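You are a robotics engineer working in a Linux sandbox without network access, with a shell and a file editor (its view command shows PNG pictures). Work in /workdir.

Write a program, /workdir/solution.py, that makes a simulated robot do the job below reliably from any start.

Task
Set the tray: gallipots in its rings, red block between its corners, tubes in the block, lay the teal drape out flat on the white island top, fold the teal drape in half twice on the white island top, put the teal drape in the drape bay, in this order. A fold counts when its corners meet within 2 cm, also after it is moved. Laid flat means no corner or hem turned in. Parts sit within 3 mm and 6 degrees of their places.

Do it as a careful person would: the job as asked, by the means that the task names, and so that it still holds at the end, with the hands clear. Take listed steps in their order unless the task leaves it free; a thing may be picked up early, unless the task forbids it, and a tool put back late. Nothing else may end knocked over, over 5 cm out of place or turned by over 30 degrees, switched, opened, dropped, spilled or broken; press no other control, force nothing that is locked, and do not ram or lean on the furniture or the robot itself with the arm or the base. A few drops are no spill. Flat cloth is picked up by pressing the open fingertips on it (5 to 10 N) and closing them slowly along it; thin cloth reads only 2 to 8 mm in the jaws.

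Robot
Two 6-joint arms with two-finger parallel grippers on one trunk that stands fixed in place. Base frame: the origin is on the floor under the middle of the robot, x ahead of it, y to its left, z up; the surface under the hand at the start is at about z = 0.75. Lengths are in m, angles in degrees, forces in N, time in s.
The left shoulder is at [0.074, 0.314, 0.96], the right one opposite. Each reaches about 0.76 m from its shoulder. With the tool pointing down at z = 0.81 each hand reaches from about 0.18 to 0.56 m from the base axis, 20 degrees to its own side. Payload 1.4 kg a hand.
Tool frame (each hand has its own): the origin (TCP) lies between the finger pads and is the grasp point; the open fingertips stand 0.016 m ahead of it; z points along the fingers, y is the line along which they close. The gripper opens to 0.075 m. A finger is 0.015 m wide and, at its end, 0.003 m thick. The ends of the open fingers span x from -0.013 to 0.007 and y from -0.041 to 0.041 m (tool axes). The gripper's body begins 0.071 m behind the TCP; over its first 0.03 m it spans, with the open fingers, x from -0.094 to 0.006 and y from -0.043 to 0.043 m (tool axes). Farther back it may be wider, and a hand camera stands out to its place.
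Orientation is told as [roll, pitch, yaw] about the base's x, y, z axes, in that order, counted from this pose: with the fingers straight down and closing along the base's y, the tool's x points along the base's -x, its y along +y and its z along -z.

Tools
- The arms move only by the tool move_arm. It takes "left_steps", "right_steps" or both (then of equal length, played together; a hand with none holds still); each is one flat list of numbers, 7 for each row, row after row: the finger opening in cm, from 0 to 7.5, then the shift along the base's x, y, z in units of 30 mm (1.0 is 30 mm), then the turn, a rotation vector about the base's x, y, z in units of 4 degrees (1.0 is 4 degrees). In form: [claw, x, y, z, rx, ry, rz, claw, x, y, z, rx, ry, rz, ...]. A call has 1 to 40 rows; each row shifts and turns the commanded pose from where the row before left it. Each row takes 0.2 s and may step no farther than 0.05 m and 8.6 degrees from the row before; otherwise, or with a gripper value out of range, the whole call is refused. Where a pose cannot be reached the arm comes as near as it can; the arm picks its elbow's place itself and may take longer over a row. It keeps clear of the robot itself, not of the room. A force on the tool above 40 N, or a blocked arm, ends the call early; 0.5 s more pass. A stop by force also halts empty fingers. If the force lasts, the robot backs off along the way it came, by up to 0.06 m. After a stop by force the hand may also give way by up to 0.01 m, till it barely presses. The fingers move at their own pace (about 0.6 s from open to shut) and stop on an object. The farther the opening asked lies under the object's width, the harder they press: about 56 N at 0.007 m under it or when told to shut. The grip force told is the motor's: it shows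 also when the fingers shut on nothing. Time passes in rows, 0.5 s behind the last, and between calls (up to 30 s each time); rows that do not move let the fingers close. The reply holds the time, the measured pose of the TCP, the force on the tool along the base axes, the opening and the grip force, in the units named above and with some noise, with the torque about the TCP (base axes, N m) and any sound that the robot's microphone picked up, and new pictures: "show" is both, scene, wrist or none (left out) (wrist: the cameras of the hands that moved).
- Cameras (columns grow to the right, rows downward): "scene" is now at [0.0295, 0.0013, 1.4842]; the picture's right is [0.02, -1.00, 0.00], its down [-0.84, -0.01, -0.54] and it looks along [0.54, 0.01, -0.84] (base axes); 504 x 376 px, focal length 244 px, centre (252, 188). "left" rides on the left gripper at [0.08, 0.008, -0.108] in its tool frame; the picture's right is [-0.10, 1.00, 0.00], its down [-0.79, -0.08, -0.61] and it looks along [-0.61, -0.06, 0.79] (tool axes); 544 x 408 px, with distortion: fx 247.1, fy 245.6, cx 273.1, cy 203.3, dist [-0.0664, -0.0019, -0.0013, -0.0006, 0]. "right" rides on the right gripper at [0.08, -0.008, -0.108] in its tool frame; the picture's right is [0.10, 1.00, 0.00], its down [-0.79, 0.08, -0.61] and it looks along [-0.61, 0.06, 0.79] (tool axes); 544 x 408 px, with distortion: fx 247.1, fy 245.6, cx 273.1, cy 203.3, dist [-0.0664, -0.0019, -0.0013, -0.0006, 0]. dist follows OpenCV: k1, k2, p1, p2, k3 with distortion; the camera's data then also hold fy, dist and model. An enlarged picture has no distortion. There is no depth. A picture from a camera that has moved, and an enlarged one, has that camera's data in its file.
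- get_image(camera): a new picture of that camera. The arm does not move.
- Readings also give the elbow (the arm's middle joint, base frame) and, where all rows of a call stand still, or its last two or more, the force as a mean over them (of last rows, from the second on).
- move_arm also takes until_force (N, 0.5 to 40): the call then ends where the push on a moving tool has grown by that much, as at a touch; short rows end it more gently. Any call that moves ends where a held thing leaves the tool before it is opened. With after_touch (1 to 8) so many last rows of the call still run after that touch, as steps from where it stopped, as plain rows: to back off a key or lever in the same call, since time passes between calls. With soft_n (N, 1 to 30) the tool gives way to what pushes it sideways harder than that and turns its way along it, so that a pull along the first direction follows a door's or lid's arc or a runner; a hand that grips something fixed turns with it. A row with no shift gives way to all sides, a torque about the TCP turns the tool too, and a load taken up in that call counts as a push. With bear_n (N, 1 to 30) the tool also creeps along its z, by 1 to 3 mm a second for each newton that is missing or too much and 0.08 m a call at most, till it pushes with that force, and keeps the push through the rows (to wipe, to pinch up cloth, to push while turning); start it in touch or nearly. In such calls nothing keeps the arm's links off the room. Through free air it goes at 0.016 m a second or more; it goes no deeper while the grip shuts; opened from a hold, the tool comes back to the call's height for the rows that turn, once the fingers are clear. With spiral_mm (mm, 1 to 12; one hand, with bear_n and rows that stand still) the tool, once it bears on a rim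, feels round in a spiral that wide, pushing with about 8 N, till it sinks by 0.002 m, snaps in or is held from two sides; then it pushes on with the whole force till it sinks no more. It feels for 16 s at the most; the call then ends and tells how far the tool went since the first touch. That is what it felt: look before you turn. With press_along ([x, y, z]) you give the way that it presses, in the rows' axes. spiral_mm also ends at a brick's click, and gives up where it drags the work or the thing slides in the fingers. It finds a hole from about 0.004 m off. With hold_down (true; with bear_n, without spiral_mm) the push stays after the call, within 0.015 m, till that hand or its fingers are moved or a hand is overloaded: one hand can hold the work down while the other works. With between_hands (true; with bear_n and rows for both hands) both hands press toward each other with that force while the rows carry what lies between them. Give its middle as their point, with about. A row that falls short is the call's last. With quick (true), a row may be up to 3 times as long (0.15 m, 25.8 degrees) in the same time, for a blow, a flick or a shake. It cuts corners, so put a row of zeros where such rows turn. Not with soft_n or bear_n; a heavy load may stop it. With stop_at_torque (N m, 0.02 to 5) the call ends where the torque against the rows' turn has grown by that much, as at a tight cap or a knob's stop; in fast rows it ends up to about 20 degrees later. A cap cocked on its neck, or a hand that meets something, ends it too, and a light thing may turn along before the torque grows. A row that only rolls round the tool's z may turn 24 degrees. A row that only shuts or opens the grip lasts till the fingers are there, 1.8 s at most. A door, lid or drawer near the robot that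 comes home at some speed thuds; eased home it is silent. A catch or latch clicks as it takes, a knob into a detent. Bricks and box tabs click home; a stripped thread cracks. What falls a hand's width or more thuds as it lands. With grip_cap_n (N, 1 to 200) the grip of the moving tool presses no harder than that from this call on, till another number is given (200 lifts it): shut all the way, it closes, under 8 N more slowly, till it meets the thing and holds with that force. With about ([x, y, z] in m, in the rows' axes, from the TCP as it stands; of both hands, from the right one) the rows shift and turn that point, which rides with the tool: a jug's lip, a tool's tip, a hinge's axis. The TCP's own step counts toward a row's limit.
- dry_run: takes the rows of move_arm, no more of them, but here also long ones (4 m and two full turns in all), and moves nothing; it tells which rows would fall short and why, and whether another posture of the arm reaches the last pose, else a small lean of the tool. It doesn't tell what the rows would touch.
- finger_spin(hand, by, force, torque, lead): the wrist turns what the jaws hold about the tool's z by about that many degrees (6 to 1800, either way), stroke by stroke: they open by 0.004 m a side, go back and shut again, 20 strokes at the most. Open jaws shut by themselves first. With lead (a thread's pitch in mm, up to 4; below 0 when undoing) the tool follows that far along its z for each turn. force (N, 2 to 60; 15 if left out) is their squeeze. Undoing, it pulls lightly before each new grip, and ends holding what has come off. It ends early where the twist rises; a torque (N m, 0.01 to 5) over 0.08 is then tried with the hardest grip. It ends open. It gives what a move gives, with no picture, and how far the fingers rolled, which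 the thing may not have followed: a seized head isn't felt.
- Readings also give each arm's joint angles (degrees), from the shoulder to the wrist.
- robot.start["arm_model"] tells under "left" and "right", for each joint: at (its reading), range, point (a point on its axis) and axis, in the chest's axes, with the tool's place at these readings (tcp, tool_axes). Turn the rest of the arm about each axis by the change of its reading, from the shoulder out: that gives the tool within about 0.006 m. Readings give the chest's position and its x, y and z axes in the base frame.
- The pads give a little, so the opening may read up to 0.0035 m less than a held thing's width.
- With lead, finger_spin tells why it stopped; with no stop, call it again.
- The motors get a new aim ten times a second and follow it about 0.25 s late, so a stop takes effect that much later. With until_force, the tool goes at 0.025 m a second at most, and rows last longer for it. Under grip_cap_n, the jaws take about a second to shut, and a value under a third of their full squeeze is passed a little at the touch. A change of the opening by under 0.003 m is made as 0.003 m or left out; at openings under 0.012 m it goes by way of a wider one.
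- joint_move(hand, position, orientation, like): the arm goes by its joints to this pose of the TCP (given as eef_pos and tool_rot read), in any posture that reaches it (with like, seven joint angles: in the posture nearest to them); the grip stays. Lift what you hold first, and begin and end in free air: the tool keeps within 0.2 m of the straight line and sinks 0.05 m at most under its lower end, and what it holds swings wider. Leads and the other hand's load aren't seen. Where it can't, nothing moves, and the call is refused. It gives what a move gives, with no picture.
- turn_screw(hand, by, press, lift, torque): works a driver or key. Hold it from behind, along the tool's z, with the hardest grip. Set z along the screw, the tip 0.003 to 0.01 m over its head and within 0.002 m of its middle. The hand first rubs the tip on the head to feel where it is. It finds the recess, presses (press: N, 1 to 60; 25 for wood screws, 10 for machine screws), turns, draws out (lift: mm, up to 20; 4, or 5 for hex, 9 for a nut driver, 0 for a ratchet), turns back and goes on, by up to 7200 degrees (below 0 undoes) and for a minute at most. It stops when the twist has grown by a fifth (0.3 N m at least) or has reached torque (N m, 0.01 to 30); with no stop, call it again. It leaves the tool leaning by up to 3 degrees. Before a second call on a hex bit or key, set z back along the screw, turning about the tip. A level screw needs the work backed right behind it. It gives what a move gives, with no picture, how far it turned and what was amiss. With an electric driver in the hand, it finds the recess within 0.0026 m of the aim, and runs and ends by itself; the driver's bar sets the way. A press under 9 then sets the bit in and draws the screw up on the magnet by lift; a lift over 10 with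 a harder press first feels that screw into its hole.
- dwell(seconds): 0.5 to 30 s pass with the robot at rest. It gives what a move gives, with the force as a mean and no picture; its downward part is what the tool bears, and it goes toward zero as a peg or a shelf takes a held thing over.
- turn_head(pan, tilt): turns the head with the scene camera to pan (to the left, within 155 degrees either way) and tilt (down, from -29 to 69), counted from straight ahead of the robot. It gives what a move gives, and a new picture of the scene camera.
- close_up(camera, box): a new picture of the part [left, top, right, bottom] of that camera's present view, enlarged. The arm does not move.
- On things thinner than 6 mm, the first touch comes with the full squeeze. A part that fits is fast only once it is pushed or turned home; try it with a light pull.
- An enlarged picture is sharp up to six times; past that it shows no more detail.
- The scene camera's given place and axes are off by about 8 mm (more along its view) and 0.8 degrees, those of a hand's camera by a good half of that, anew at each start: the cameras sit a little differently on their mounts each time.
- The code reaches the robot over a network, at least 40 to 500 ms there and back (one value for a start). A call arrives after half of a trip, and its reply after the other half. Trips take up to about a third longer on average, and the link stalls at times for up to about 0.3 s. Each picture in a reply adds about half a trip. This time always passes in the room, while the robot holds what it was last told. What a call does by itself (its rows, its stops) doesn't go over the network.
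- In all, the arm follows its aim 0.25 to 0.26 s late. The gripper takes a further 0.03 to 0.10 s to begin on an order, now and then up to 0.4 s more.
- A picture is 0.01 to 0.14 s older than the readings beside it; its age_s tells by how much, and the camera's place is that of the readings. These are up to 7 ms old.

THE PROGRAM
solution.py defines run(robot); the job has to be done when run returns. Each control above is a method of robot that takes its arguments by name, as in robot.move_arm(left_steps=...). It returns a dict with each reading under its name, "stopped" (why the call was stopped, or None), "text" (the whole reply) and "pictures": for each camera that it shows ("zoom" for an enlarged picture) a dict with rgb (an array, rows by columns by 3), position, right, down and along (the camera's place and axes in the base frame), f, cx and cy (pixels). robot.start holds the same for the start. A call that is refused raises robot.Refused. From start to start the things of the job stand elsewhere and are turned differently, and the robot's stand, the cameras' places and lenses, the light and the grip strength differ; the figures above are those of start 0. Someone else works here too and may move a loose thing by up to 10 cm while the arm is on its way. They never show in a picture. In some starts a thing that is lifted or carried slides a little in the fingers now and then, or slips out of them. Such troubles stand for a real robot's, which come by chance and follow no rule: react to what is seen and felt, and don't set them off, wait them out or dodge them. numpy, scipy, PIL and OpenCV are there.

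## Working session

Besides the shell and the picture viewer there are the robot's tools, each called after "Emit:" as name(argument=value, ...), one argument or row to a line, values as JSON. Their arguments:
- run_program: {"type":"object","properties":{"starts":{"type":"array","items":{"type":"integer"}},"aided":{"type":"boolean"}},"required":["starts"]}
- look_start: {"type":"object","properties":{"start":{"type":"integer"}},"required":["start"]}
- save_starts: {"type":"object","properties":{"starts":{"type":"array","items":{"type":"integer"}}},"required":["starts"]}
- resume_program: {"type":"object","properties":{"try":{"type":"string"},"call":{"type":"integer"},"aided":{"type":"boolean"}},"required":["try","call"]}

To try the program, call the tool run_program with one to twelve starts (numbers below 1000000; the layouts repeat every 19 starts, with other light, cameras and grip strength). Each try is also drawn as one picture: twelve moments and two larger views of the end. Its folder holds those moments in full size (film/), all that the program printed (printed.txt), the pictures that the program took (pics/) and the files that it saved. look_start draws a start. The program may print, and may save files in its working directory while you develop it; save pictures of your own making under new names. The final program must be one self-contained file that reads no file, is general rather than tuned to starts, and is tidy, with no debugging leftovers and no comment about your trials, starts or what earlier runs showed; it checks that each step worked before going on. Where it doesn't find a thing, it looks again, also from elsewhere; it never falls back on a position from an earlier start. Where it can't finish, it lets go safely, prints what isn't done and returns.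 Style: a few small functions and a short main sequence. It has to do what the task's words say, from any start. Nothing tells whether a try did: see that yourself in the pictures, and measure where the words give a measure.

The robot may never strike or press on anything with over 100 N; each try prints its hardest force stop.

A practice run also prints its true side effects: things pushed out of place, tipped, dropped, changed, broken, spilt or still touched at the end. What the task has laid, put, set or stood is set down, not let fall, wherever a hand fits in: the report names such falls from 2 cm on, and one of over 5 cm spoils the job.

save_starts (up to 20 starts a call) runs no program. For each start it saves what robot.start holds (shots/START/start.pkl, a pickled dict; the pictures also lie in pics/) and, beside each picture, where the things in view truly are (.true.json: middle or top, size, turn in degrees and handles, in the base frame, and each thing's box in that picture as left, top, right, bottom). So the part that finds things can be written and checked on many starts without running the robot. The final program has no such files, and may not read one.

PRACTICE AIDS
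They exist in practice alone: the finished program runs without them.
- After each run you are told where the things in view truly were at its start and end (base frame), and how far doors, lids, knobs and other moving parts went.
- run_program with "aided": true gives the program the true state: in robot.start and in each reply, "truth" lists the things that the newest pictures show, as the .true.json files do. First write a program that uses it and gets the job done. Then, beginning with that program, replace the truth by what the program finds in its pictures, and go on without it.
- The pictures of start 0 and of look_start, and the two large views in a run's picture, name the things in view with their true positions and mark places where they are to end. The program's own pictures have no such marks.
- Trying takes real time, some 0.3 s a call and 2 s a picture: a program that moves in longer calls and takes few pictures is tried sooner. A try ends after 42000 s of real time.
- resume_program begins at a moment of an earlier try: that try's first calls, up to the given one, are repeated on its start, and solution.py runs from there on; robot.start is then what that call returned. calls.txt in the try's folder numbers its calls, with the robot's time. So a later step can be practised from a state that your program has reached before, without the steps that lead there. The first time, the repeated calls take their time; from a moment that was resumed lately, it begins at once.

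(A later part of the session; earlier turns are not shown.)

View /workdir/tmp/m.png

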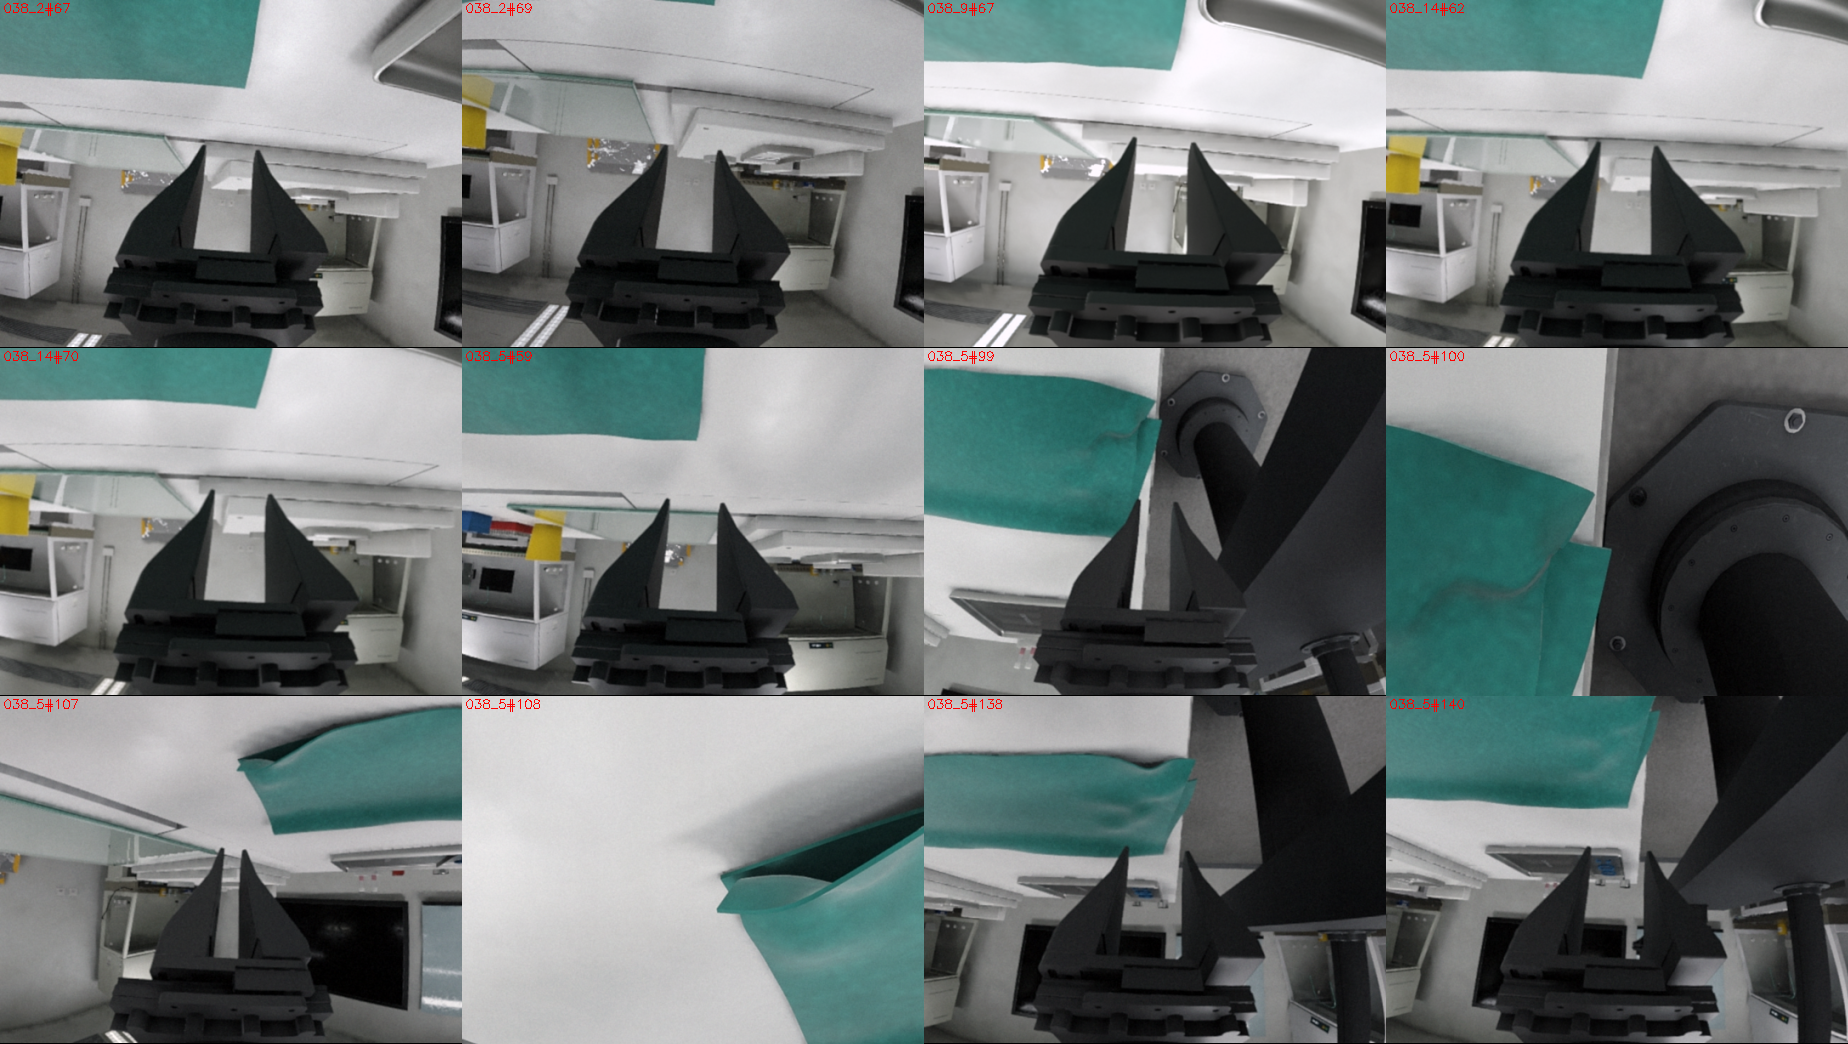

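```bash
cd /workdir && cat dev/p1_base.py
```

```text
"""Sets the transfer tray, then spreads the teal drape, folds it twice and lays it in its bay."""
import cv2
import numpy as np
from scipy.optimize import least_squares
from scipy.spatial.transform import Rotation

TOP = 0.75                     # height of the island top
FLOOR = TOP + 0.004            # height of the tray's floor
UP = np.array([0.0, 0.0, 1.0])
FINGERS_DOWN = np.diag([-1.0, 1.0, -1.0])
OPEN = 0.075


class Failed(Exception):
    """A step did not work, and trying again has not helped."""


class Slipped(Failed):
    """A thing has left its place or the fingers; the step can begin again."""


# ---------------------------------------------------------------- geometry

def turn(vector):
    return cv2.Rodrigues(np.asarray(vector, float))[0]


def turn_between(a, b):
    return Rotation.from_matrix(b[:3, :3] @ a[:3, :3].T).as_rotvec()


def frame(origin, axes=np.eye(3)):
    pose = np.eye(4)
    pose[:3, :3], pose[:3, 3] = axes, origin
    return pose


def shifted(pose, shift, spin=(0, 0, 0)):
    """The pose moved, and turned about its own origin, in base axes."""
    return frame(pose[:3, 3] + shift, turn(spin) @ pose[:3, :3])


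def gap(a, b):
    return np.r_[b[:3, 3] - a[:3, 3], turn_between(a, b)]


def placed(pose, points):
    return np.asarray(points, float) @ pose[:3, :3].T + pose[:3, 3]


def level(xy, z):
    return np.array([xy[0], xy[1], z])


def unit(vector):
    return vector / np.linalg.norm(vector, axis=-1, keepdims=True)


def heading(vector):
    return np.degrees(np.arctan2(vector[1], vector[0]))


def toward(yaw):
    return np.array([np.cos(np.radians(yaw)), np.sin(np.radians(yaw)), 0.0])


def wrapped(angle, period=360):
    return (angle + period / 2) % period - period / 2


def hand_pose(point, yaw, lean=0.0):
    """Tool pose with a level closing line, the fingers leaning towards yaw."""
    return frame(point, turn(UP * np.radians(yaw)) @ turn([0, -np.radians(lean), 0]) @ FINGERS_DOWN)


class View:
    """A picture with its camera: `told` is the camera's pose as read, `pose` the corrected one."""

    def __init__(self, picture, correct):
        axes = np.stack([picture["right"], picture["down"], picture["along"]], axis=1)
        self.told = frame(picture["position"], Rotation.from_matrix(axes).as_matrix())
        self.correct = correct
        self.refresh()
        self.lens = np.array([[picture["f"], 0, picture["cx"] - 0.5],
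                              [0, picture.get("fy", picture["f"]), picture["cy"] - 0.5], [0, 0, 1]])
        self.dist = np.array(picture.get("dist", np.zeros(5)), float)
        self.rgb = balanced(picture["rgb"])
        self.size = np.array(self.rgb.shape[1::-1])

    def refresh(self):
        self.pose = self.correct(self.told)

    @property
    def origin(self):
        return self.pose[:3, 3]

    def project(self, points):
        local = placed(np.linalg.inv(self.pose), points)
        flat = local[..., :2] / np.maximum(local[..., 2:], 1e-3)
        x, y = np.moveaxis(np.clip(flat, -1.6, 1.6), -1, 0)
        k1, k2, p1, p2, k3 = self.dist
        r2 = x * x + y * y
        k = 1 + r2 * (k1 + r2 * (k2 + r2 * k3))
        bent = [x * k + 2 * p1 * x * y + p2 * (r2 + 2 * x * x), y * k + 2 * p2 * x * y + p1 * (r2 + 2 * y * y)]
        return np.stack(bent, axis=-1) * self.lens.diagonal()[:2] + self.lens[:2, 2]

    def local_rays(self, pixels):
        pixels = np.asarray(pixels, float).reshape(-1, 1, 2)
        if not len(pixels):
            return np.zeros((0, 3))
        flat = cv2.undistortPointsIter(pixels, self.lens, self.dist, None, None, (3, 20, 1e-6))[:, 0]
        return np.c_[flat, np.ones(len(flat))]

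    def rays(self, pixels):
        return self.local_rays(pixels) @ self.pose[:3, :3].T

    def on_level(self, pixels, z):
        return meet_level(self.origin, self.rays(pixels), z)

    def shows(self, pixels, margin=3):
        return np.all((pixels > margin) & (pixels < self.size - 1 - margin), axis=-1)

    def sample(self, image, points):
        return sample(image, self.project(points))


def meet_level(origin, rays, z):
    return origin + rays * ((z - origin[2]) / np.minimum(rays[:, 2], -1e-6))[:, None]


def sample(image, pixels):
    """Image values at fractional pixels, which come as rows by columns by 2."""
    pixels = pixels.astype(np.float32)
    return cv2.remap(image, pixels[..., 0], pixels[..., 1], cv2.INTER_LINEAR, borderMode=cv2.BORDER_REPLICATE)


def balanced(rgb):
    """The picture without its colour cast, judged from the pixels that are nearly grey."""
    some = rgb[::4, ::4].reshape(-1, 3).astype(np.float32)
    some = some[(some.max(1) < 250) & (some.min(1) > 0.55 * some.max(1)) & (some.min(1) > 50)]
    cast = np.median(some / some.mean(1, keepdims=True), axis=0) if len(some) > 50 else np.ones(3)
    return (rgb / cast).astype(np.float32)


# ---------------------------------------------------------------- arms

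JOINTS = [0, 1, 3, 4, 5, 6]                                    # the third reading is no joint
FRICTION = np.radians([0.2, 0.55, 0.45, 0.45, 0.4, 0.35])      # how far a moving joint trails its aim
STIFFNESS = np.array([80.0, 80, 80, 20, 10, 10])               # N m / rad
SAG = 0.00015                                                  # m / N by which the arm bends unread
ELBOW_BENT = np.radians(27)
STAND = np.array([0.176, 0.44, 0.858])                          # the arms keep out of this box round the robot
HAND_BALLS = np.array([[0.08, 0, -0.108, 0.026], [0.03, 0, -0.14, 0.015],          # camera and its rod
                       [-0.044, 0.018, -0.112, 0.046], [-0.044, -0.018, -0.112, 0.046],
                       [-0.01, 0.042, -0.09, 0.018], [-0.01, -0.042, -0.09, 0.018], [-0.03, 0, -0.06, 0.035]])
LINK_RADII = (0.06, 0.045, 0.04, 0.04)
NO_BALLS = np.zeros((0, 4))


class Arm:
    """Kinematics of one arm, with the errors of its joint readings and of its camera's mount."""

    def __init__(self, side, start):
        model, chest = start["arm_model"][side], np.array(start["chest position"])
        self.side = side
        self.zero = np.radians(model["at"])[JOINTS]
        self.limits = np.radians(model["range"])[JOINTS] + np.radians([4, -4])
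        self.limits[2, 0] = ELBOW_BENT
        self.points = np.array(model["point"])[JOINTS] + chest
        self.axes = unit(np.array(model["axis"])[JOINTS])
        self.tool = frame(model["tcp"] + chest, Rotation.from_matrix(np.transpose(model["tool_axes"])).as_matrix())
        self.offsets, self.mount = np.zeros(6), np.zeros(6)
        self.lead = np.array([-FRICTION, FRICTION])   # aim minus angle, turning down and up
        self.way = np.zeros(6)
        self.obstacles = NO_BALLS
        self.read(start)
        self.aim, self.opening = self.angles, OPEN

    def read(self, reply):
        axes = Rotation.from_euler("xyz", reply[self.side + "_tool_rot"], degrees=True).as_matrix()
        told = frame(reply[self.side + "_eef_pos"], axes @ FINGERS_DOWN)
        self.angles = np.radians(reply[self.side + "_joint angles"])[JOINTS]
        pose, jacobian = self.forward(self.angles)
        weight = np.array([1, 1, 1, 0.1, 0.1, 0.1])
        self.angles = self.angles + damped_solve(jacobian * weight[:, None], gap(pose, told) * weight, 0.05)
        self.told = told
        self.width = reply[self.side + "_width"]
        self.force = np.array(reply[self.side + "_contact_force"])

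    def chain(self, angles):
        """The joints' points and axes, and the tool's pose, at these joint angles."""
        chain, points, axes = np.eye(4), [], []
        for point, axis, angle in zip(self.points, self.axes, angles - self.zero):
            points.append(placed(chain, point))
            axes.append(chain[:3, :3] @ axis)
            spin = turn(axis * angle)
            chain = chain @ frame(point - spin @ point, spin)
        return np.array(points), np.array(axes), chain @ self.tool

    def forward(self, angles):
        """Tool pose and Jacobian at these joint angles."""
        points, axes, pose = self.chain(angles)
        return pose, np.vstack([np.cross(axes, pose[:3, 3] - points).T, axes.T])

    def hull(self, angles):
        """Balls, as x, y, z and radius, that cover the hand and then the arm."""
        points, _, pose = self.chain(angles)
        links = [np.c_[np.linspace(a, b, 7), np.full(7, radius)]
                 for a, b, radius in zip(points[1:], points[2:], LINK_RADII)]
        return np.vstack([np.c_[placed(pose, HAND_BALLS[:, :3]), HAND_BALLS[:, 3]], *links])

    def solve(self, pose, angles=None):
        """Joint readings that put the tool at this true pose, and whether they reach it."""
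        if angles is None:
            swing = np.radians(self.bearing(pose[:3, 3])) * self.axes[0, 2]
            angles = np.r_[swing, np.radians([25, 95, 50, 90, 0])]
        weight, miss = np.array([1, 1, 1, 0.2, 0.2, 0.2]), 0
        for _ in range(30):
            now, jacobian = self.forward(angles + self.offsets)
            error = gap(now, pose) * weight
            if np.linalg.norm(error) < 5e-5 or abs(miss - np.linalg.norm(error)) < 0.01 * miss:
                break
            miss = np.linalg.norm(error)
            step = damped_solve(jacobian * weight[:, None], error, 0.01)
            angles = np.clip(angles + step * min(1, 0.4 / np.abs(step).max()), *self.limits.T)
        return angles, np.linalg.norm(error) < 1e-3

    def strain(self, pose, other=NO_BALLS, force=0):
        """How awkward a pose is: infinite where it is out of reach or the hand has no room."""
        angles, found = self.solve(pose)
        if not found or np.any(np.abs(angles[:, None] - self.limits) < 0.05) or self.room(angles, force) < 0:
            return np.inf
        crowding = max(0, 0.045 - ball_gap(self.hull(angles + self.offsets), other))
        return max(0, 50 - np.degrees(angles[2])) + 1500 * crowding

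    def reaches(self, *poses):
        return all(self.strain(pose) < np.inf for pose in poses)

    def room(self, angles, force=0):
        """The hand's distance from the robot's stand, from the island and from what stands on it."""
        aim = angles + self.yielding(angles, -UP * force) if force else angles
        told, true = self.hull(aim)[:len(HAND_BALLS)], self.hull(angles + self.offsets)
        stand = (np.abs(told[:, :3]) - told[:, 3:] - STAND).max(1).min()
        return min(stand, (true[:, 2] - true[:, 3]).min() - TOP - 0.006, ball_gap(true, self.obstacles))

    def yielding(self, angles, push):
        """How far the joints' aims have to lie beyond their angles for the tool to push so."""
        return self.forward(angles)[1][:3].T @ push / STIFFNESS

    def bearing(self, point):
        return heading(point - self.points[0])

    def true_tool(self, angles, told, offsets):
        return self.forward(angles + offsets)[0] @ np.linalg.inv(self.forward(angles)[0]) @ told

    @property
    def pose(self):
        return self.true_tool(self.angles, self.told, self.offsets)

    @property
    def point(self):
        return self.pose[:3, 3]

    def correct_by(self, shift):
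        """Takes it that the tool truly lies shifted by so much from where it was thought to be."""
        self.offsets = self.offsets + damped_solve(self.forward(self.angles)[1], np.r_[shift, 0, 0, 0], 0.02)

    def camera_correction(self):
        """A function from the camera's told pose to its true one, for the present posture."""
        angles, told = self.angles, self.told

        def correct(camera, errors=None):
            errors = np.r_[self.offsets, self.mount] if errors is None else errors
            on_tool = shifted(np.linalg.inv(told) @ camera, errors[6:9], errors[9:])
            return self.true_tool(angles, told, errors[:6]) @ on_tool
        return correct

    def aims(self, poses, push):
        """Joint aims that follow the poses, leading friction and pushing with the given force."""
        angles, aims = self.angles, []
        for pose in poses:
            before, angles = angles, self.solve(pose, angles)[0]
            if np.linalg.norm(self.forward(angles + self.offsets)[0][:3, 3] - pose[:3, 3]) > 0.01:
                raise Failed(f"a place is out of the {self.side} arm's reach")
            self.way = np.clip(self.way + (angles - before) / np.radians(0.06), -1, 1)
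            lead = (self.lead[0] * (1 - self.way) + self.lead[1] * (1 + self.way)) / 2
            aims.append(angles + lead + self.yielding(angles, push))
        self.goal = angles
        return aims

    def learn_lead(self):
        self.aim = self.angles + np.clip(self.aim - self.angles, -0.035, 0.035)
        short = np.clip(self.goal - self.angles, -0.01, 0.01) * 0.6
        self.lead += np.outer([1, 0], short * (self.way < -0.5)) + np.outer([0, 1], short * (self.way > 0.5))
        self.lead = np.clip(self.lead, np.array([-3 * FRICTION, -FRICTION]), np.array([FRICTION, 3 * FRICTION]))

    def row(self, aim, opening):
        step = gap(self.forward(self.aim)[0], self.forward(aim)[0])
        self.aim = aim
        return [opening * 100, *(step[:3] / 0.03), *(np.degrees(step[3:]) / 4)]


def ball_gap(some, others):
    gaps = np.linalg.norm(some[:, None, :3] - others[:, :3], axis=2) - some[:, 3:] - others[:, 3]
    return gaps.min(initial=1.0)


def damped_solve(matrix, wanted, damping):
    return matrix.T @ np.linalg.solve(matrix @ matrix.T + damping ** 2 * np.eye(len(wanted)), wanted)


def steps_needed(a, b, shift, degrees):
    step = gap(a, b)
    return max(1, int(np.ceil(max(np.linalg.norm(step[:3]) / shift, np.degrees(np.linalg.norm(step[3:])) / degrees))))


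class Rig:
    """The robot: moves its arms along true poses and takes pictures with corrected cameras."""

    def __init__(self, robot):
        self.robot = robot
        self.left, self.right = self.arms = [Arm(side, robot.start) for side in ("left", "right")]
        self.head_errors = np.zeros(6)
        self.scene = self.view(robot.start["pictures"]["scene"])

    def other(self, arm):
        return self.right if arm is self.left else self.left

    def hull_beside(self, arm):
        other = self.other(arm)
        return other.hull(other.angles + other.offsets)

    def view(self, picture, arm=None):
        return View(picture, arm.camera_correction() if arm else self.correct_head)

    def correct_head(self, camera, errors=None):
        errors = self.head_errors if errors is None else errors
        return camera @ frame(errors[:3], turn(errors[3:]))

    def call(self, tool, **arguments):
        reply = getattr(self.robot, tool)(**arguments)
        for arm in self.arms:
            if arm.side + "_eef_pos" in reply:
                arm.read(reply)
        return reply

    def look(self, arm=None):
        """A whole picture from this arm's camera, or from the head's."""
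        camera = arm.side if arm else "scene"
        view = self.view(self.call("get_image", camera=camera)["pictures"][camera], arm)
        if not arm:
            self.scene = view
        return view

    def zoom(self, points, arm=None):
        """A picture from this arm's camera, or from the head's, enlarged to hold these points."""
        whole = self.look(arm) if arm else self.scene
        pixels, size = whole.project(points), whole.size
        half = size / 2 * np.clip((np.ptp(pixels, axis=0) / size).max(), 1 / 6, 1)
        middle = np.clip((pixels.min(0) + pixels.max(0)) / 2, half, size - half)
        box = [int(round(edge)) for edge in (*(middle - half), *(middle + half))]
        return self.view(self.call("close_up", camera=arm.side if arm else "scene", box=box)["pictures"]["zoom"], arm)

    def play(self, aims, openings=None, **options):
        """Sends the arms through joint aims; returns why they were stopped, or None."""
        if self.clearance(aims) < 0.008:
            raise Failed("the arms would get in each other's way")
        rows = {arm: [] for arm in aims}
        for index in range(len(next(iter(aims.values())))):
            ends = {arm: (arm.aim, aims[arm][index]) for arm in aims}
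            parts = max(steps_needed(arm.forward(a)[0], arm.forward(b)[0], 0.047, 8) for arm, (a, b) in ends.items())
            for arm, (a, b) in ends.items():
                opening = openings[arm][index] if openings else arm.opening
                rows[arm] += [arm.row(a + (b - a) * (part + 1) / parts, opening) for part in range(parts)]
                arm.opening = opening
        for first in range(0, len(next(iter(rows.values()))), 40):
            steps = {arm.side + "_steps": np.ravel(rows[arm][first:first + 40]).tolist() for arm in aims}
            reply = self.call("move_arm", **steps, **options)
            halted = [arm for arm in aims if reply["stopped"] or f"{arm.side} hand out of reach" in reply["text"]]
            for arm in halted:
                arm.aim, arm.way = arm.angles, np.zeros(6)
            if halted:
                return reply["stopped"] or "out of reach"
        return None

    def clearance(self, aims):
        """How near the arms come to each other on their way through these joint aims."""
        count = len(next(iter(aims.values())))
        hulls = [[arm.hull(angles + arm.offsets) for angles in aims.get(arm, [arm.angles] * count)] for arm in self.arms]
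        return min(map(ball_gap, *hulls))

    def move(self, paths, speed=0.18, push=(0, 0, 0), learn=True, **options):
        """Takes each arm in straight lines through its poses, all in step."""
        last, poses = {arm: arm.pose for arm in paths}, {arm: [] for arm in paths}
        for index in range(len(next(iter(paths.values())))):
            count = max(steps_needed(last[arm], paths[arm][index], speed * 0.2, 7.5) for arm in paths)
            for arm in paths:
                step = gap(last[arm], paths[arm][index])
                poses[arm] += [shifted(last[arm], step[:3] * part, step[3:] * part)
                               for part in np.arange(1, count + 1) / count]
                last[arm] = paths[arm][index]
        stopped = self.play({arm: arm.aims(poses[arm], np.array(push)) for arm in paths}, **options)
        if learn and not stopped and not np.any(push):
            for arm in paths:
                arm.learn_lead()
        return stopped

    def travel(self, goals, **options):
        """Swings each arm through the free air to its pose, round its own base and evenly in height."""
        if not all(arm.solve(pose)[1] for arm, pose in goals.items()):
            raise Failed("a place is out of reach")
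        ends = {arm: (arm.angles, arm.solve(pose)[0]) for arm, pose in goals.items()}
        count = max(max(steps_needed(arm.pose, goals[arm], 0.033, 5.5), int(np.abs(b - a).max() / 0.11))
                    for arm, (a, b) in ends.items())
        paths = {arm: [arm.forward(angles + arm.offsets)[0] for angles in np.linspace(a, b, count + 1)[1:]]
                 for arm, (a, b) in ends.items()}
        for arm, path in paths.items():
            for pose, z in zip(path, np.linspace(arm.point[2], path[-1][2, 3], count + 1)[1:]):
                pose[2, 3] = z
        return self.move(paths, speed=0.23, **options)

    def settle(self, poses, within=0.001, tries=4):
        """Repeats a move until friction leaves the tools no farther off than that."""
        for _ in range(tries):
            off = {arm: [pose] for arm, pose in poses.items() if np.linalg.norm(pose[:3, 3] - arm.point) > within}
            if not off or self.move(off):
                break

    def press(self, arm, pose, force):
        """Presses on a surface that is expected at this pose; returns how much lower it was felt."""
        self.move({arm: [shifted(pose, UP * 0.012)]}, speed=0.1)
        stages = [(0.009, 0), (0.006, 0), (0.003, 0), (0, 0), (0, 1 / 3), (0, 2 / 3), (0, 1)]
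        self.play({arm: [arm.aims([shifted(pose, UP * z)], -UP * force * part)[0] for z, part in stages]})
        lower = pose[2, 3] - arm.point[2] - force * SAG
        arm.correct_by(UP * lower)
        return lower

    def grip(self, arms, opening, steps=1, **options):
        openings = {arm: np.linspace(arm.opening, opening, steps + 1)[1:] for arm in arms}
        return self.play({arm: [arm.aim] * steps for arm in arms}, openings, **options)
```

```bash
cd /workdir && cat dev/p2_calib.py dev/p4_drape_sight.py
```

```text
# ---------------------------------------------------------------- outlines and shapes

def colours(view, blur=0.7):
    return cv2.split(cv2.GaussianBlur(view.rgb, (0, 0), blur))


def grown(mask, pixels):
    return cv2.dilate(mask.astype(np.uint8), np.ones((3, 3)), iterations=int(pixels)) > 0


def blobs(mask, least=10):
    """The connected parts of a mask, largest first."""
    count, labels, stats, _ = cv2.connectedComponentsWithStats(mask.astype(np.uint8))
    areas = stats[1:, cv2.CC_STAT_AREA]
    return [labels == index + 1 for index in np.argsort(-areas)[:40] if areas[index] >= least]


def pixels_of(mask):
    return np.argwhere(mask)[:, ::-1]


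def outline(view, mask, shade):
    """Pixels round a mask, each moved to where the shade rises most steeply outwards."""
    contours = cv2.findContours(mask.astype(np.uint8), cv2.RETR_LIST, cv2.CHAIN_APPROX_NONE)[0]
    pixels = np.vstack([contour[:, 0] for contour in contours if len(contour) > 10] + [np.zeros((0, 2), int)])
    if not len(pixels):
        return pixels
    pixels = pixels[::1 + len(pixels) // 1500]
    soft = cv2.GaussianBlur(mask.astype(np.float32), (0, 0), 1.2)
    slope = np.stack([cv2.Sobel(soft, -1, 1, 0), cv2.Sobel(soft, -1, 0, 1)], axis=-1)
    out = -unit(slope[pixels[:, 1], pixels[:, 0]] + 1e-6)
    steps = np.arange(-2.5, 4.1, 0.25)
    profile = sample(shade, pixels[:, None] + out[:, None] * steps[:, None])
    rise = profile[:, 4:] - profile[:, :-4]
    best, top = rise.argmax(1), rise.max(1)
    weight = np.maximum(rise - 0.6 * top[:, None], 0) * (np.abs(np.arange(rise.shape[1]) - best[:, None]) < 7)
    pixels = pixels + out * (weight @ steps[2:-2] / (weight.sum(1) + 1e-9))[:, None]
    return pixels[(top > 6) & (best > 0) & (best < rise.shape[1] - 1) & view.shows(pixels)]


def box_distance(x, y, half_x, half_y):
    dx, dy = np.abs(x) - half_x, np.abs(y) - half_y
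    return np.hypot(np.maximum(dx, 0), np.maximum(dy, 0)) + np.minimum(np.maximum(dx, dy), 0)


def robust_fit(misses, start, sizes, scales):
    """Least squares that heeds outliers less and less."""
    for scale in scales:
        fit = least_squares(misses, start, loss="cauchy", f_scale=scale, x_scale=sizes, max_nfev=30)
        start = fit.x
    return fit


# ---------------------------------------------------------------- the tray's blue marks

# The tray's frame lies on its floor, in the middle of the row of marks, x towards the drape bay.
RINGS = np.array([[0, 0.0894, 0], [0, 0.0194, 0]])
CORNERS = np.array([0, -0.0738, 0])
MARK_HEIGHT = 0.006
BAY = np.array([0.186, 0, 0])
TRAY_RIM = np.array([[-0.057, 0.13, 0.016], [-0.057, -0.13, 0.016], [0.313, -0.13, 0.016], [0.313, 0.13, 0.016]])


def marks_distance(points):
    """Distance of tray points from the rings and corners, which both widen towards their tops."""
    x, y, z = points.T
    flare = 0.0016 * np.maximum(0, 2 * z / MARK_HEIGHT - 1)
    radius = np.minimum(*[np.hypot(x, y - ring[1]) for ring in RINGS])
    x, y = np.abs(x) - 0.0199, np.abs(y - CORNERS[1]) - 0.0341
    wall, leg = (0.0031 - flare) / 2, 0.00665
    return np.minimum.reduce([np.maximum(radius - 0.0249, 0.0208 + flare - radius),
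                              box_distance(x + wall, y + leg, wall, leg), box_distance(x + leg, y + wall, leg, wall)])


def marks_misses(camera, rays):
    """How far rays from a camera, posed in the tray's frame, are from grazing the marks."""
    rays = rays @ camera[:3, :3].T
    return np.min([marks_distance(meet_level(camera[:3, 3], rays, z)) for z in np.linspace(0, MARK_HEIGHT, 5)], axis=0)


def blue_mask(view):
    red, green, blue = colours(view)
    blueness = (blue - red) / (blue + red + 8)
    sure = (blueness > 0.28) & (blue > green * 1.15) & (blue - red > 20)
    maybe = ((blueness > 0.17) & (blue > green * 1.05)) | (red < 22)
    return cv2.morphologyEx((maybe & grown(sure, max(3, view.lens[0, 0] / 60))).astype(np.uint8),
                            cv2.MORPH_CLOSE, np.ones((3, 3))) > 0


def tray_frame(place):
    return frame(level(place, FLOOR), turn(UP * place[2]))


def grid_of(xs, ys, z):
    return np.stack([*np.meshgrid(xs, ys, indexing="ij"), np.full((len(xs), len(ys)), z)], axis=-1)


def search_tray(view):
    """Where a whole picture shows the marks, as x, y and turn, or None."""
    red, _, blue = colours(view, 0.5)
    grid = grid_of(np.arange(0.1, 0.75, 0.002), np.arange(-0.5, 0.65, 0.002), FLOOR + MARK_HEIGHT / 2)
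    blueness = view.sample(np.clip((blue - red) / (blue + red + 30), 0, 0.3), grid)
    patch = grid_of(np.arange(-35, 36) * 0.002, np.arange(-70, 71) * 0.002, 0.0)
    best = (0.45, None)
    for yaw in np.radians(np.arange(-30, 31, 3)):
        marks = marks_distance(patch.reshape(-1, 3) @ turn(UP * yaw)).reshape(patch.shape[:2]) < 0.0005
        match = cv2.matchTemplate(blueness, cv2.GaussianBlur(marks.astype(np.float32), (0, 0), 1.3),
                                  cv2.TM_CCOEFF_NORMED)
        row, column = np.unravel_index(match.argmax(), match.shape)
        if match.max() > best[0]:
            best = (match.max(), np.r_[grid[row + 35, column + 70, :2], yaw])
    return best[1]


def sight_marks(view, tray, doubt=0.06, hidden=None):
    """The camera's pose in the tray's frame and the covariance of that finding, or None."""
    pixels = outline(view, blue_mask(view), view.rgb[..., 0] * 0.8 + view.rgb[..., 1] * 0.2)
    if hidden is not None:
        pixels = pixels[~hidden[tuple(np.round(pixels).astype(int).T[::-1])]]
    guess, rays = np.linalg.inv(tray) @ view.pose, view.local_rays(pixels)
    points = meet_level(guess[:3, 3], rays @ guess[:3, :3].T, 0.003)
    near = marks_distance(points) < doubt + 0.005
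    rays, points = rays[near], points[near][::1 + near.sum() // 100]
    if len(rays) < 120:
        return None

    def camera(twist):
        return frame(twist[:3], turn(twist[3:])) @ guess

    def misses(twist, skip, stiffness):
        pose = camera(twist)
        return np.r_[marks_misses(pose, rays[::skip]) * guess[2, 3] / pose[2, 3], twist[2:] * [4, 1, 1, 1] * stiffness]

    def mismatch(twist):
        return np.clip(marks_distance(points @ turn(twist[3:]).T + twist[:3]), 0, 0.006).sum()
    shifts, starts = np.arange(-doubt, doubt + 1e-6, 0.005), []
    for start in sorted((np.array([x, y, 0, 0, 0, yaw * doubt]) for x in shifts for y in shifts for yaw in (-1.2, 0, 1.2)),
                        key=mismatch):
        if len(starts) < 3 and all(np.linalg.norm((start - other)[:2]) > 0.012 for other in starts):
            starts.append(start)
    sizes = [0.002] * 3 + [0.02] * 3
    rough = min((robust_fit(lambda twist: misses(twist, 4, 0.002 / doubt), start, sizes, [0.006, 0.002])
                 for start in starts), key=lambda fit: fit.cost)
    fit = robust_fit(lambda twist: misses(twist, 1, 0.0003 / doubt), rough.x, sizes, [0.001, 0.0004])
    if np.percentile(np.abs(fit.fun), 70) > 0.0007 or np.linalg.norm(fit.x[3:]) > 0.17 or abs(fit.x[2]) > 0.03:
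        return None
    return camera(fit.x), np.linalg.inv(fit.jac.T @ fit.jac + 1e-9 * np.eye(6)) * 0.0008 ** 2


def sight_fingertips(view, arm):
    """Rays to the two open fingertips in the camera's axes, or None."""
    shade, tips = cv2.GaussianBlur(view.rgb.max(2), (0, 0), 0.7), []
    for column, row in view.project(placed(arm.pose, FINGERTIPS)).astype(int):
        part = cv2.resize(shade[row - 35:row + 45, column - 30:column + 30], None, fx=4, fy=4,
                          interpolation=cv2.INTER_CUBIC)
        dark, bright = np.percentile(part[-40:], 15), np.median(part[:60])
        finger = [blob for blob in blobs(part < dark + 0.4 * (bright - dark)) if blob[-1].any()]
        if bright < 2 * dark or not finger:
            return None
        columns, rows = pixels_of(finger[0]).T
        tips.append([column - 30.4 + columns[rows < rows.min() + 8].mean() / 4, row - 35.4 + rows.min() / 4])
    return unit(view.local_rays(tips))


FINGERTIPS = np.array([[0.003, 0.0392, 0.0155], [0.003, -0.0392, 0.0155]])
ARM_DOUBT = np.r_[np.radians([0.6, 0.6, 0.8, 3, 3, 3]), [0.005] * 3, np.radians([0.45] * 3)]
HEAD_DOUBT = np.r_[0.006, 0.006, 0.012, np.radians([0.8] * 3)]
SIGHT_DOUBT = np.r_[[0.001] * 3, np.radians([0.2] * 3)]


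def calibrate(rig, place, sightings, fingertips):
    """Finds the tray's place and the errors of arms and cameras that agree with all sightings."""
    owners = {rig.left: slice(3, 15), rig.right: slice(15, 27), None: slice(27, 33)}
    doubts = np.r_[ARM_DOUBT, ARM_DOUBT, HEAD_DOUBT]
    weights = [np.linalg.cholesky(np.linalg.inv(spread + np.diag(SIGHT_DOUBT ** 2))).T for *_, spread in sightings]

    def misses(values):
        found = [values[3:] / doubts]
        for (arm, view, camera, _), weight in zip(sightings, weights):
            twist = np.linalg.inv(tray_frame(values)) @ view.correct(view.told, values[owners[arm]])
            found.append(weight @ gap(np.eye(4), twist @ np.linalg.inv(camera)))
        for arm, on_tool, rays in fingertips:
            mount = values[owners[arm]][6:]
            expected = placed(np.linalg.inv(shifted(on_tool, mount[:3], mount[3:])), FINGERTIPS)
            found.append(np.ravel(unit(expected) - rays) / 0.003)
        return np.concatenate(found)
    values = least_squares(misses, np.r_[place, np.zeros(30)], loss="soft_l1", f_scale=2, x_scale=0.01).x
    for arm in rig.arms:
        arm.offsets, arm.mount = np.split(values[owners[arm]], 2)
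    rig.head_errors = values[owners[None]]
    rig.scene.refresh()
    return tray_frame(values)


def rest_pose(arm):
    side = np.sign(arm.points[0, 1])
    return hand_pose([0.17, side * 0.53, 0.94], side * 50)


def viewing_pose(point, yaw, lean, distance):
    """A hand pose from which the camera sees the point above the fingertips."""
    pose = hand_pose(point, yaw, lean)
    eye, sight = np.array([0.08, 0, -0.108]), unit(np.array([-0.22, 0, 0.97]))
    return shifted(pose, -pose[:3, :3] @ (eye + sight * distance))


def head_views(rig):
    """Whole pictures from the head, first towards the middle of the work and then round about."""
    for pan, tilt in ((-6, 58), (-30, 55), (20, 55), (0, 45)):
        rig.scene = rig.view(rig.call("turn_head", pan=pan, tilt=tilt)["pictures"]["scene"])
        yield rig.scene


def get_bearings(rig):
    """Finds the tray, and learns from its marks how the cameras and the hands really stand."""
    rig.travel({arm: rest_pose(arm) for arm in rig.arms})
    place = next((place for place in map(search_tray, head_views(rig)) if place is not None), None)
    if place is None:
        raise Failed("the tray's marks were not found")
    tray, sightings, fingertips = tray_frame(place), [], []
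    view = rig.zoom(placed(tray, [[-0.04, 0.14, 0], [0.04, -0.14, 0]]))
    seen = sight_marks(view, tray, 0.015)
    if not seen:
        raise Failed("the tray's marks were not made out")
    sightings.append((None, view, *seen))
    for arm in rig.arms:
        wanted, middle = len(sightings) + 4, arm.bearing(tray[:3, 3]) * 0.7
        for yaw, lean, distance in ((-40, 10, 0.24), (0, 0, 0.18), (40, 15, 0.22), (0, 28, 0.2),
                                    (-20, 20, 0.26), (20, 10, 0.26)):
            poses = (viewing_pose(placed(tray, [0, -0.002 * more, 0]), middle + yaw, lean + more, distance)
                     for more in range(0, 36, 4))
            pose = next((pose for pose in poses if arm.reaches(pose)), None)
            if pose is None:
                continue
            rig.travel({arm: pose})
            view = rig.look(arm)
            seen, tips = sight_marks(view, tray), sight_fingertips(view, arm)
            if seen:
                sightings.append((arm, view, *seen))
            if tips is not None:
                fingertips.append((arm, np.linalg.inv(arm.told) @ view.told, tips))
            if len(sightings) == wanted:
                break
        if len(sightings) < wanted - 1:
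            raise Failed(f"the {arm.side} hand's camera did not find the tray's marks")
        rig.travel({arm: rest_pose(arm)})
    return calibrate(rig, place, sightings, fingertips)



# ---------------------------------------------------------------- seeing the drape

CLOTH = TOP + 0.002                # height of the drape's hems
DRAPE = np.array([0.412, 0.353])    # its length and width


def teal_mask(view):
    red, green, blue = colours(view)
    return (green - red > 0.22 * (green + red) + 4) & (blue < 1.12 * green) & (blue > red)


def teal_outline(view, z=CLOTH):
    """Points along the drape's outline, where it shows against something light."""
    mask = teal_mask(view)
    if mask.sum() < 100:
        return np.zeros((0, 3))
    pixels = outline(view, mask, view.rgb[..., 0])
    lightest = cv2.dilate(colours(view)[0], np.ones((7, 7)))[tuple(np.round(pixels).astype(int).T[::-1])]
    return view.on_level(pixels[lightest > 2.2 * np.median(view.rgb[..., 0][mask])], z)


def flat_points(points):
    return np.asarray(points, np.float32)[:, :2].copy()


def survey_drape(rig):
    """The drape's outline in an enlarged picture from the head."""
    for view in head_views(rig):
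        patches = [view.on_level(pixels_of(blob), CLOTH) for blob in blobs(teal_mask(view), 300)]
        patch = next((patch for patch in patches if np.linalg.norm(patch.mean(0)[:2]) < 0.85), None)
        if patch is not None and view.shows(view.project(patch)).all():
            hull = cv2.convexHull(flat_points(patch))
            points = teal_outline(rig.zoom(np.vstack([patch + [0.03, 0.03, 0], patch - [0.03, 0.03, 0]])))
            points = points[[cv2.pointPolygonTest(hull, point, True) > -0.015 for point in flat_points(points)]]
            if len(points) > 100:
                return points
    raise Failed("the drape was not found")


def near_hem(points):
    """The left and right ends of the longest straight side that faces the robot."""
    hull = cv2.approxPolyDP(cv2.convexHull(flat_points(points)), 0.012, True)[:, 0]
    ends = max(zip(hull, np.roll(hull, -1, axis=0)), key=lambda side: side[0][1] - side[1][1])
    return [level(end, CLOTH) for end in ends]


def four_corners(points):
    """The corners of an outline: near left, near right, far right and far left."""
    yaw = wrapped(cv2.minAreaRect(flat_points(points))[2], 90)
    return np.array([points[(points @ toward(yaw + angle)).argmax()] for angle in (135, 225, 315, 45)])


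def side_lengths(corners):
    return np.linalg.norm(corners - np.roll(corners, -1, axis=0), axis=1)


def sight_corner(points, guess, along, inward, doubt):
    """The corner of an outline, near the guess, from which its sides run these two ways; or None."""
    near = points[np.linalg.norm((points - guess)[:, :2], axis=1) < doubt + 0.015]
    if not len(near):
        return None
    corner = near[(near @ (along + inward)).argmin()]
    sides = [(np.abs((points - corner) @ a - 0.012) < 0.008) & (np.abs((points - corner) @ b) < 0.012)
             for a, b in ((along, inward), (inward, along))]
    found = np.linalg.norm((corner - guess)[:2]) < doubt and min(side.sum() for side in sides) >= 3
    return corner if found else None


def sight_hem(points, guess, inward):
    """The point of an outline that lies straight in or out from the guess; or None."""
    depth, aside = (points - guess) @ inward, (points - guess) @ np.cross(UP, inward)
    depth = depth[(np.abs(aside) < 0.025) & (np.abs(depth) < 0.03)]
    return guess + inward * np.median(depth) if len(depth) >= 6 else None


def lies_flat(points):
    """Whether an outline is that of the whole drape, with no corner or hem turned in."""
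    corners = four_corners(points)
    shortfall = DRAPE[[1, 0, 1, 0]] - side_lengths(corners)
    polygon = flat_points(corners)
    astray = np.percentile([abs(cv2.pointPolygonTest(polygon, point, True)) for point in flat_points(points)], 99)
    return np.abs(shortfall).max() < 0.02 and astray < 0.018
```

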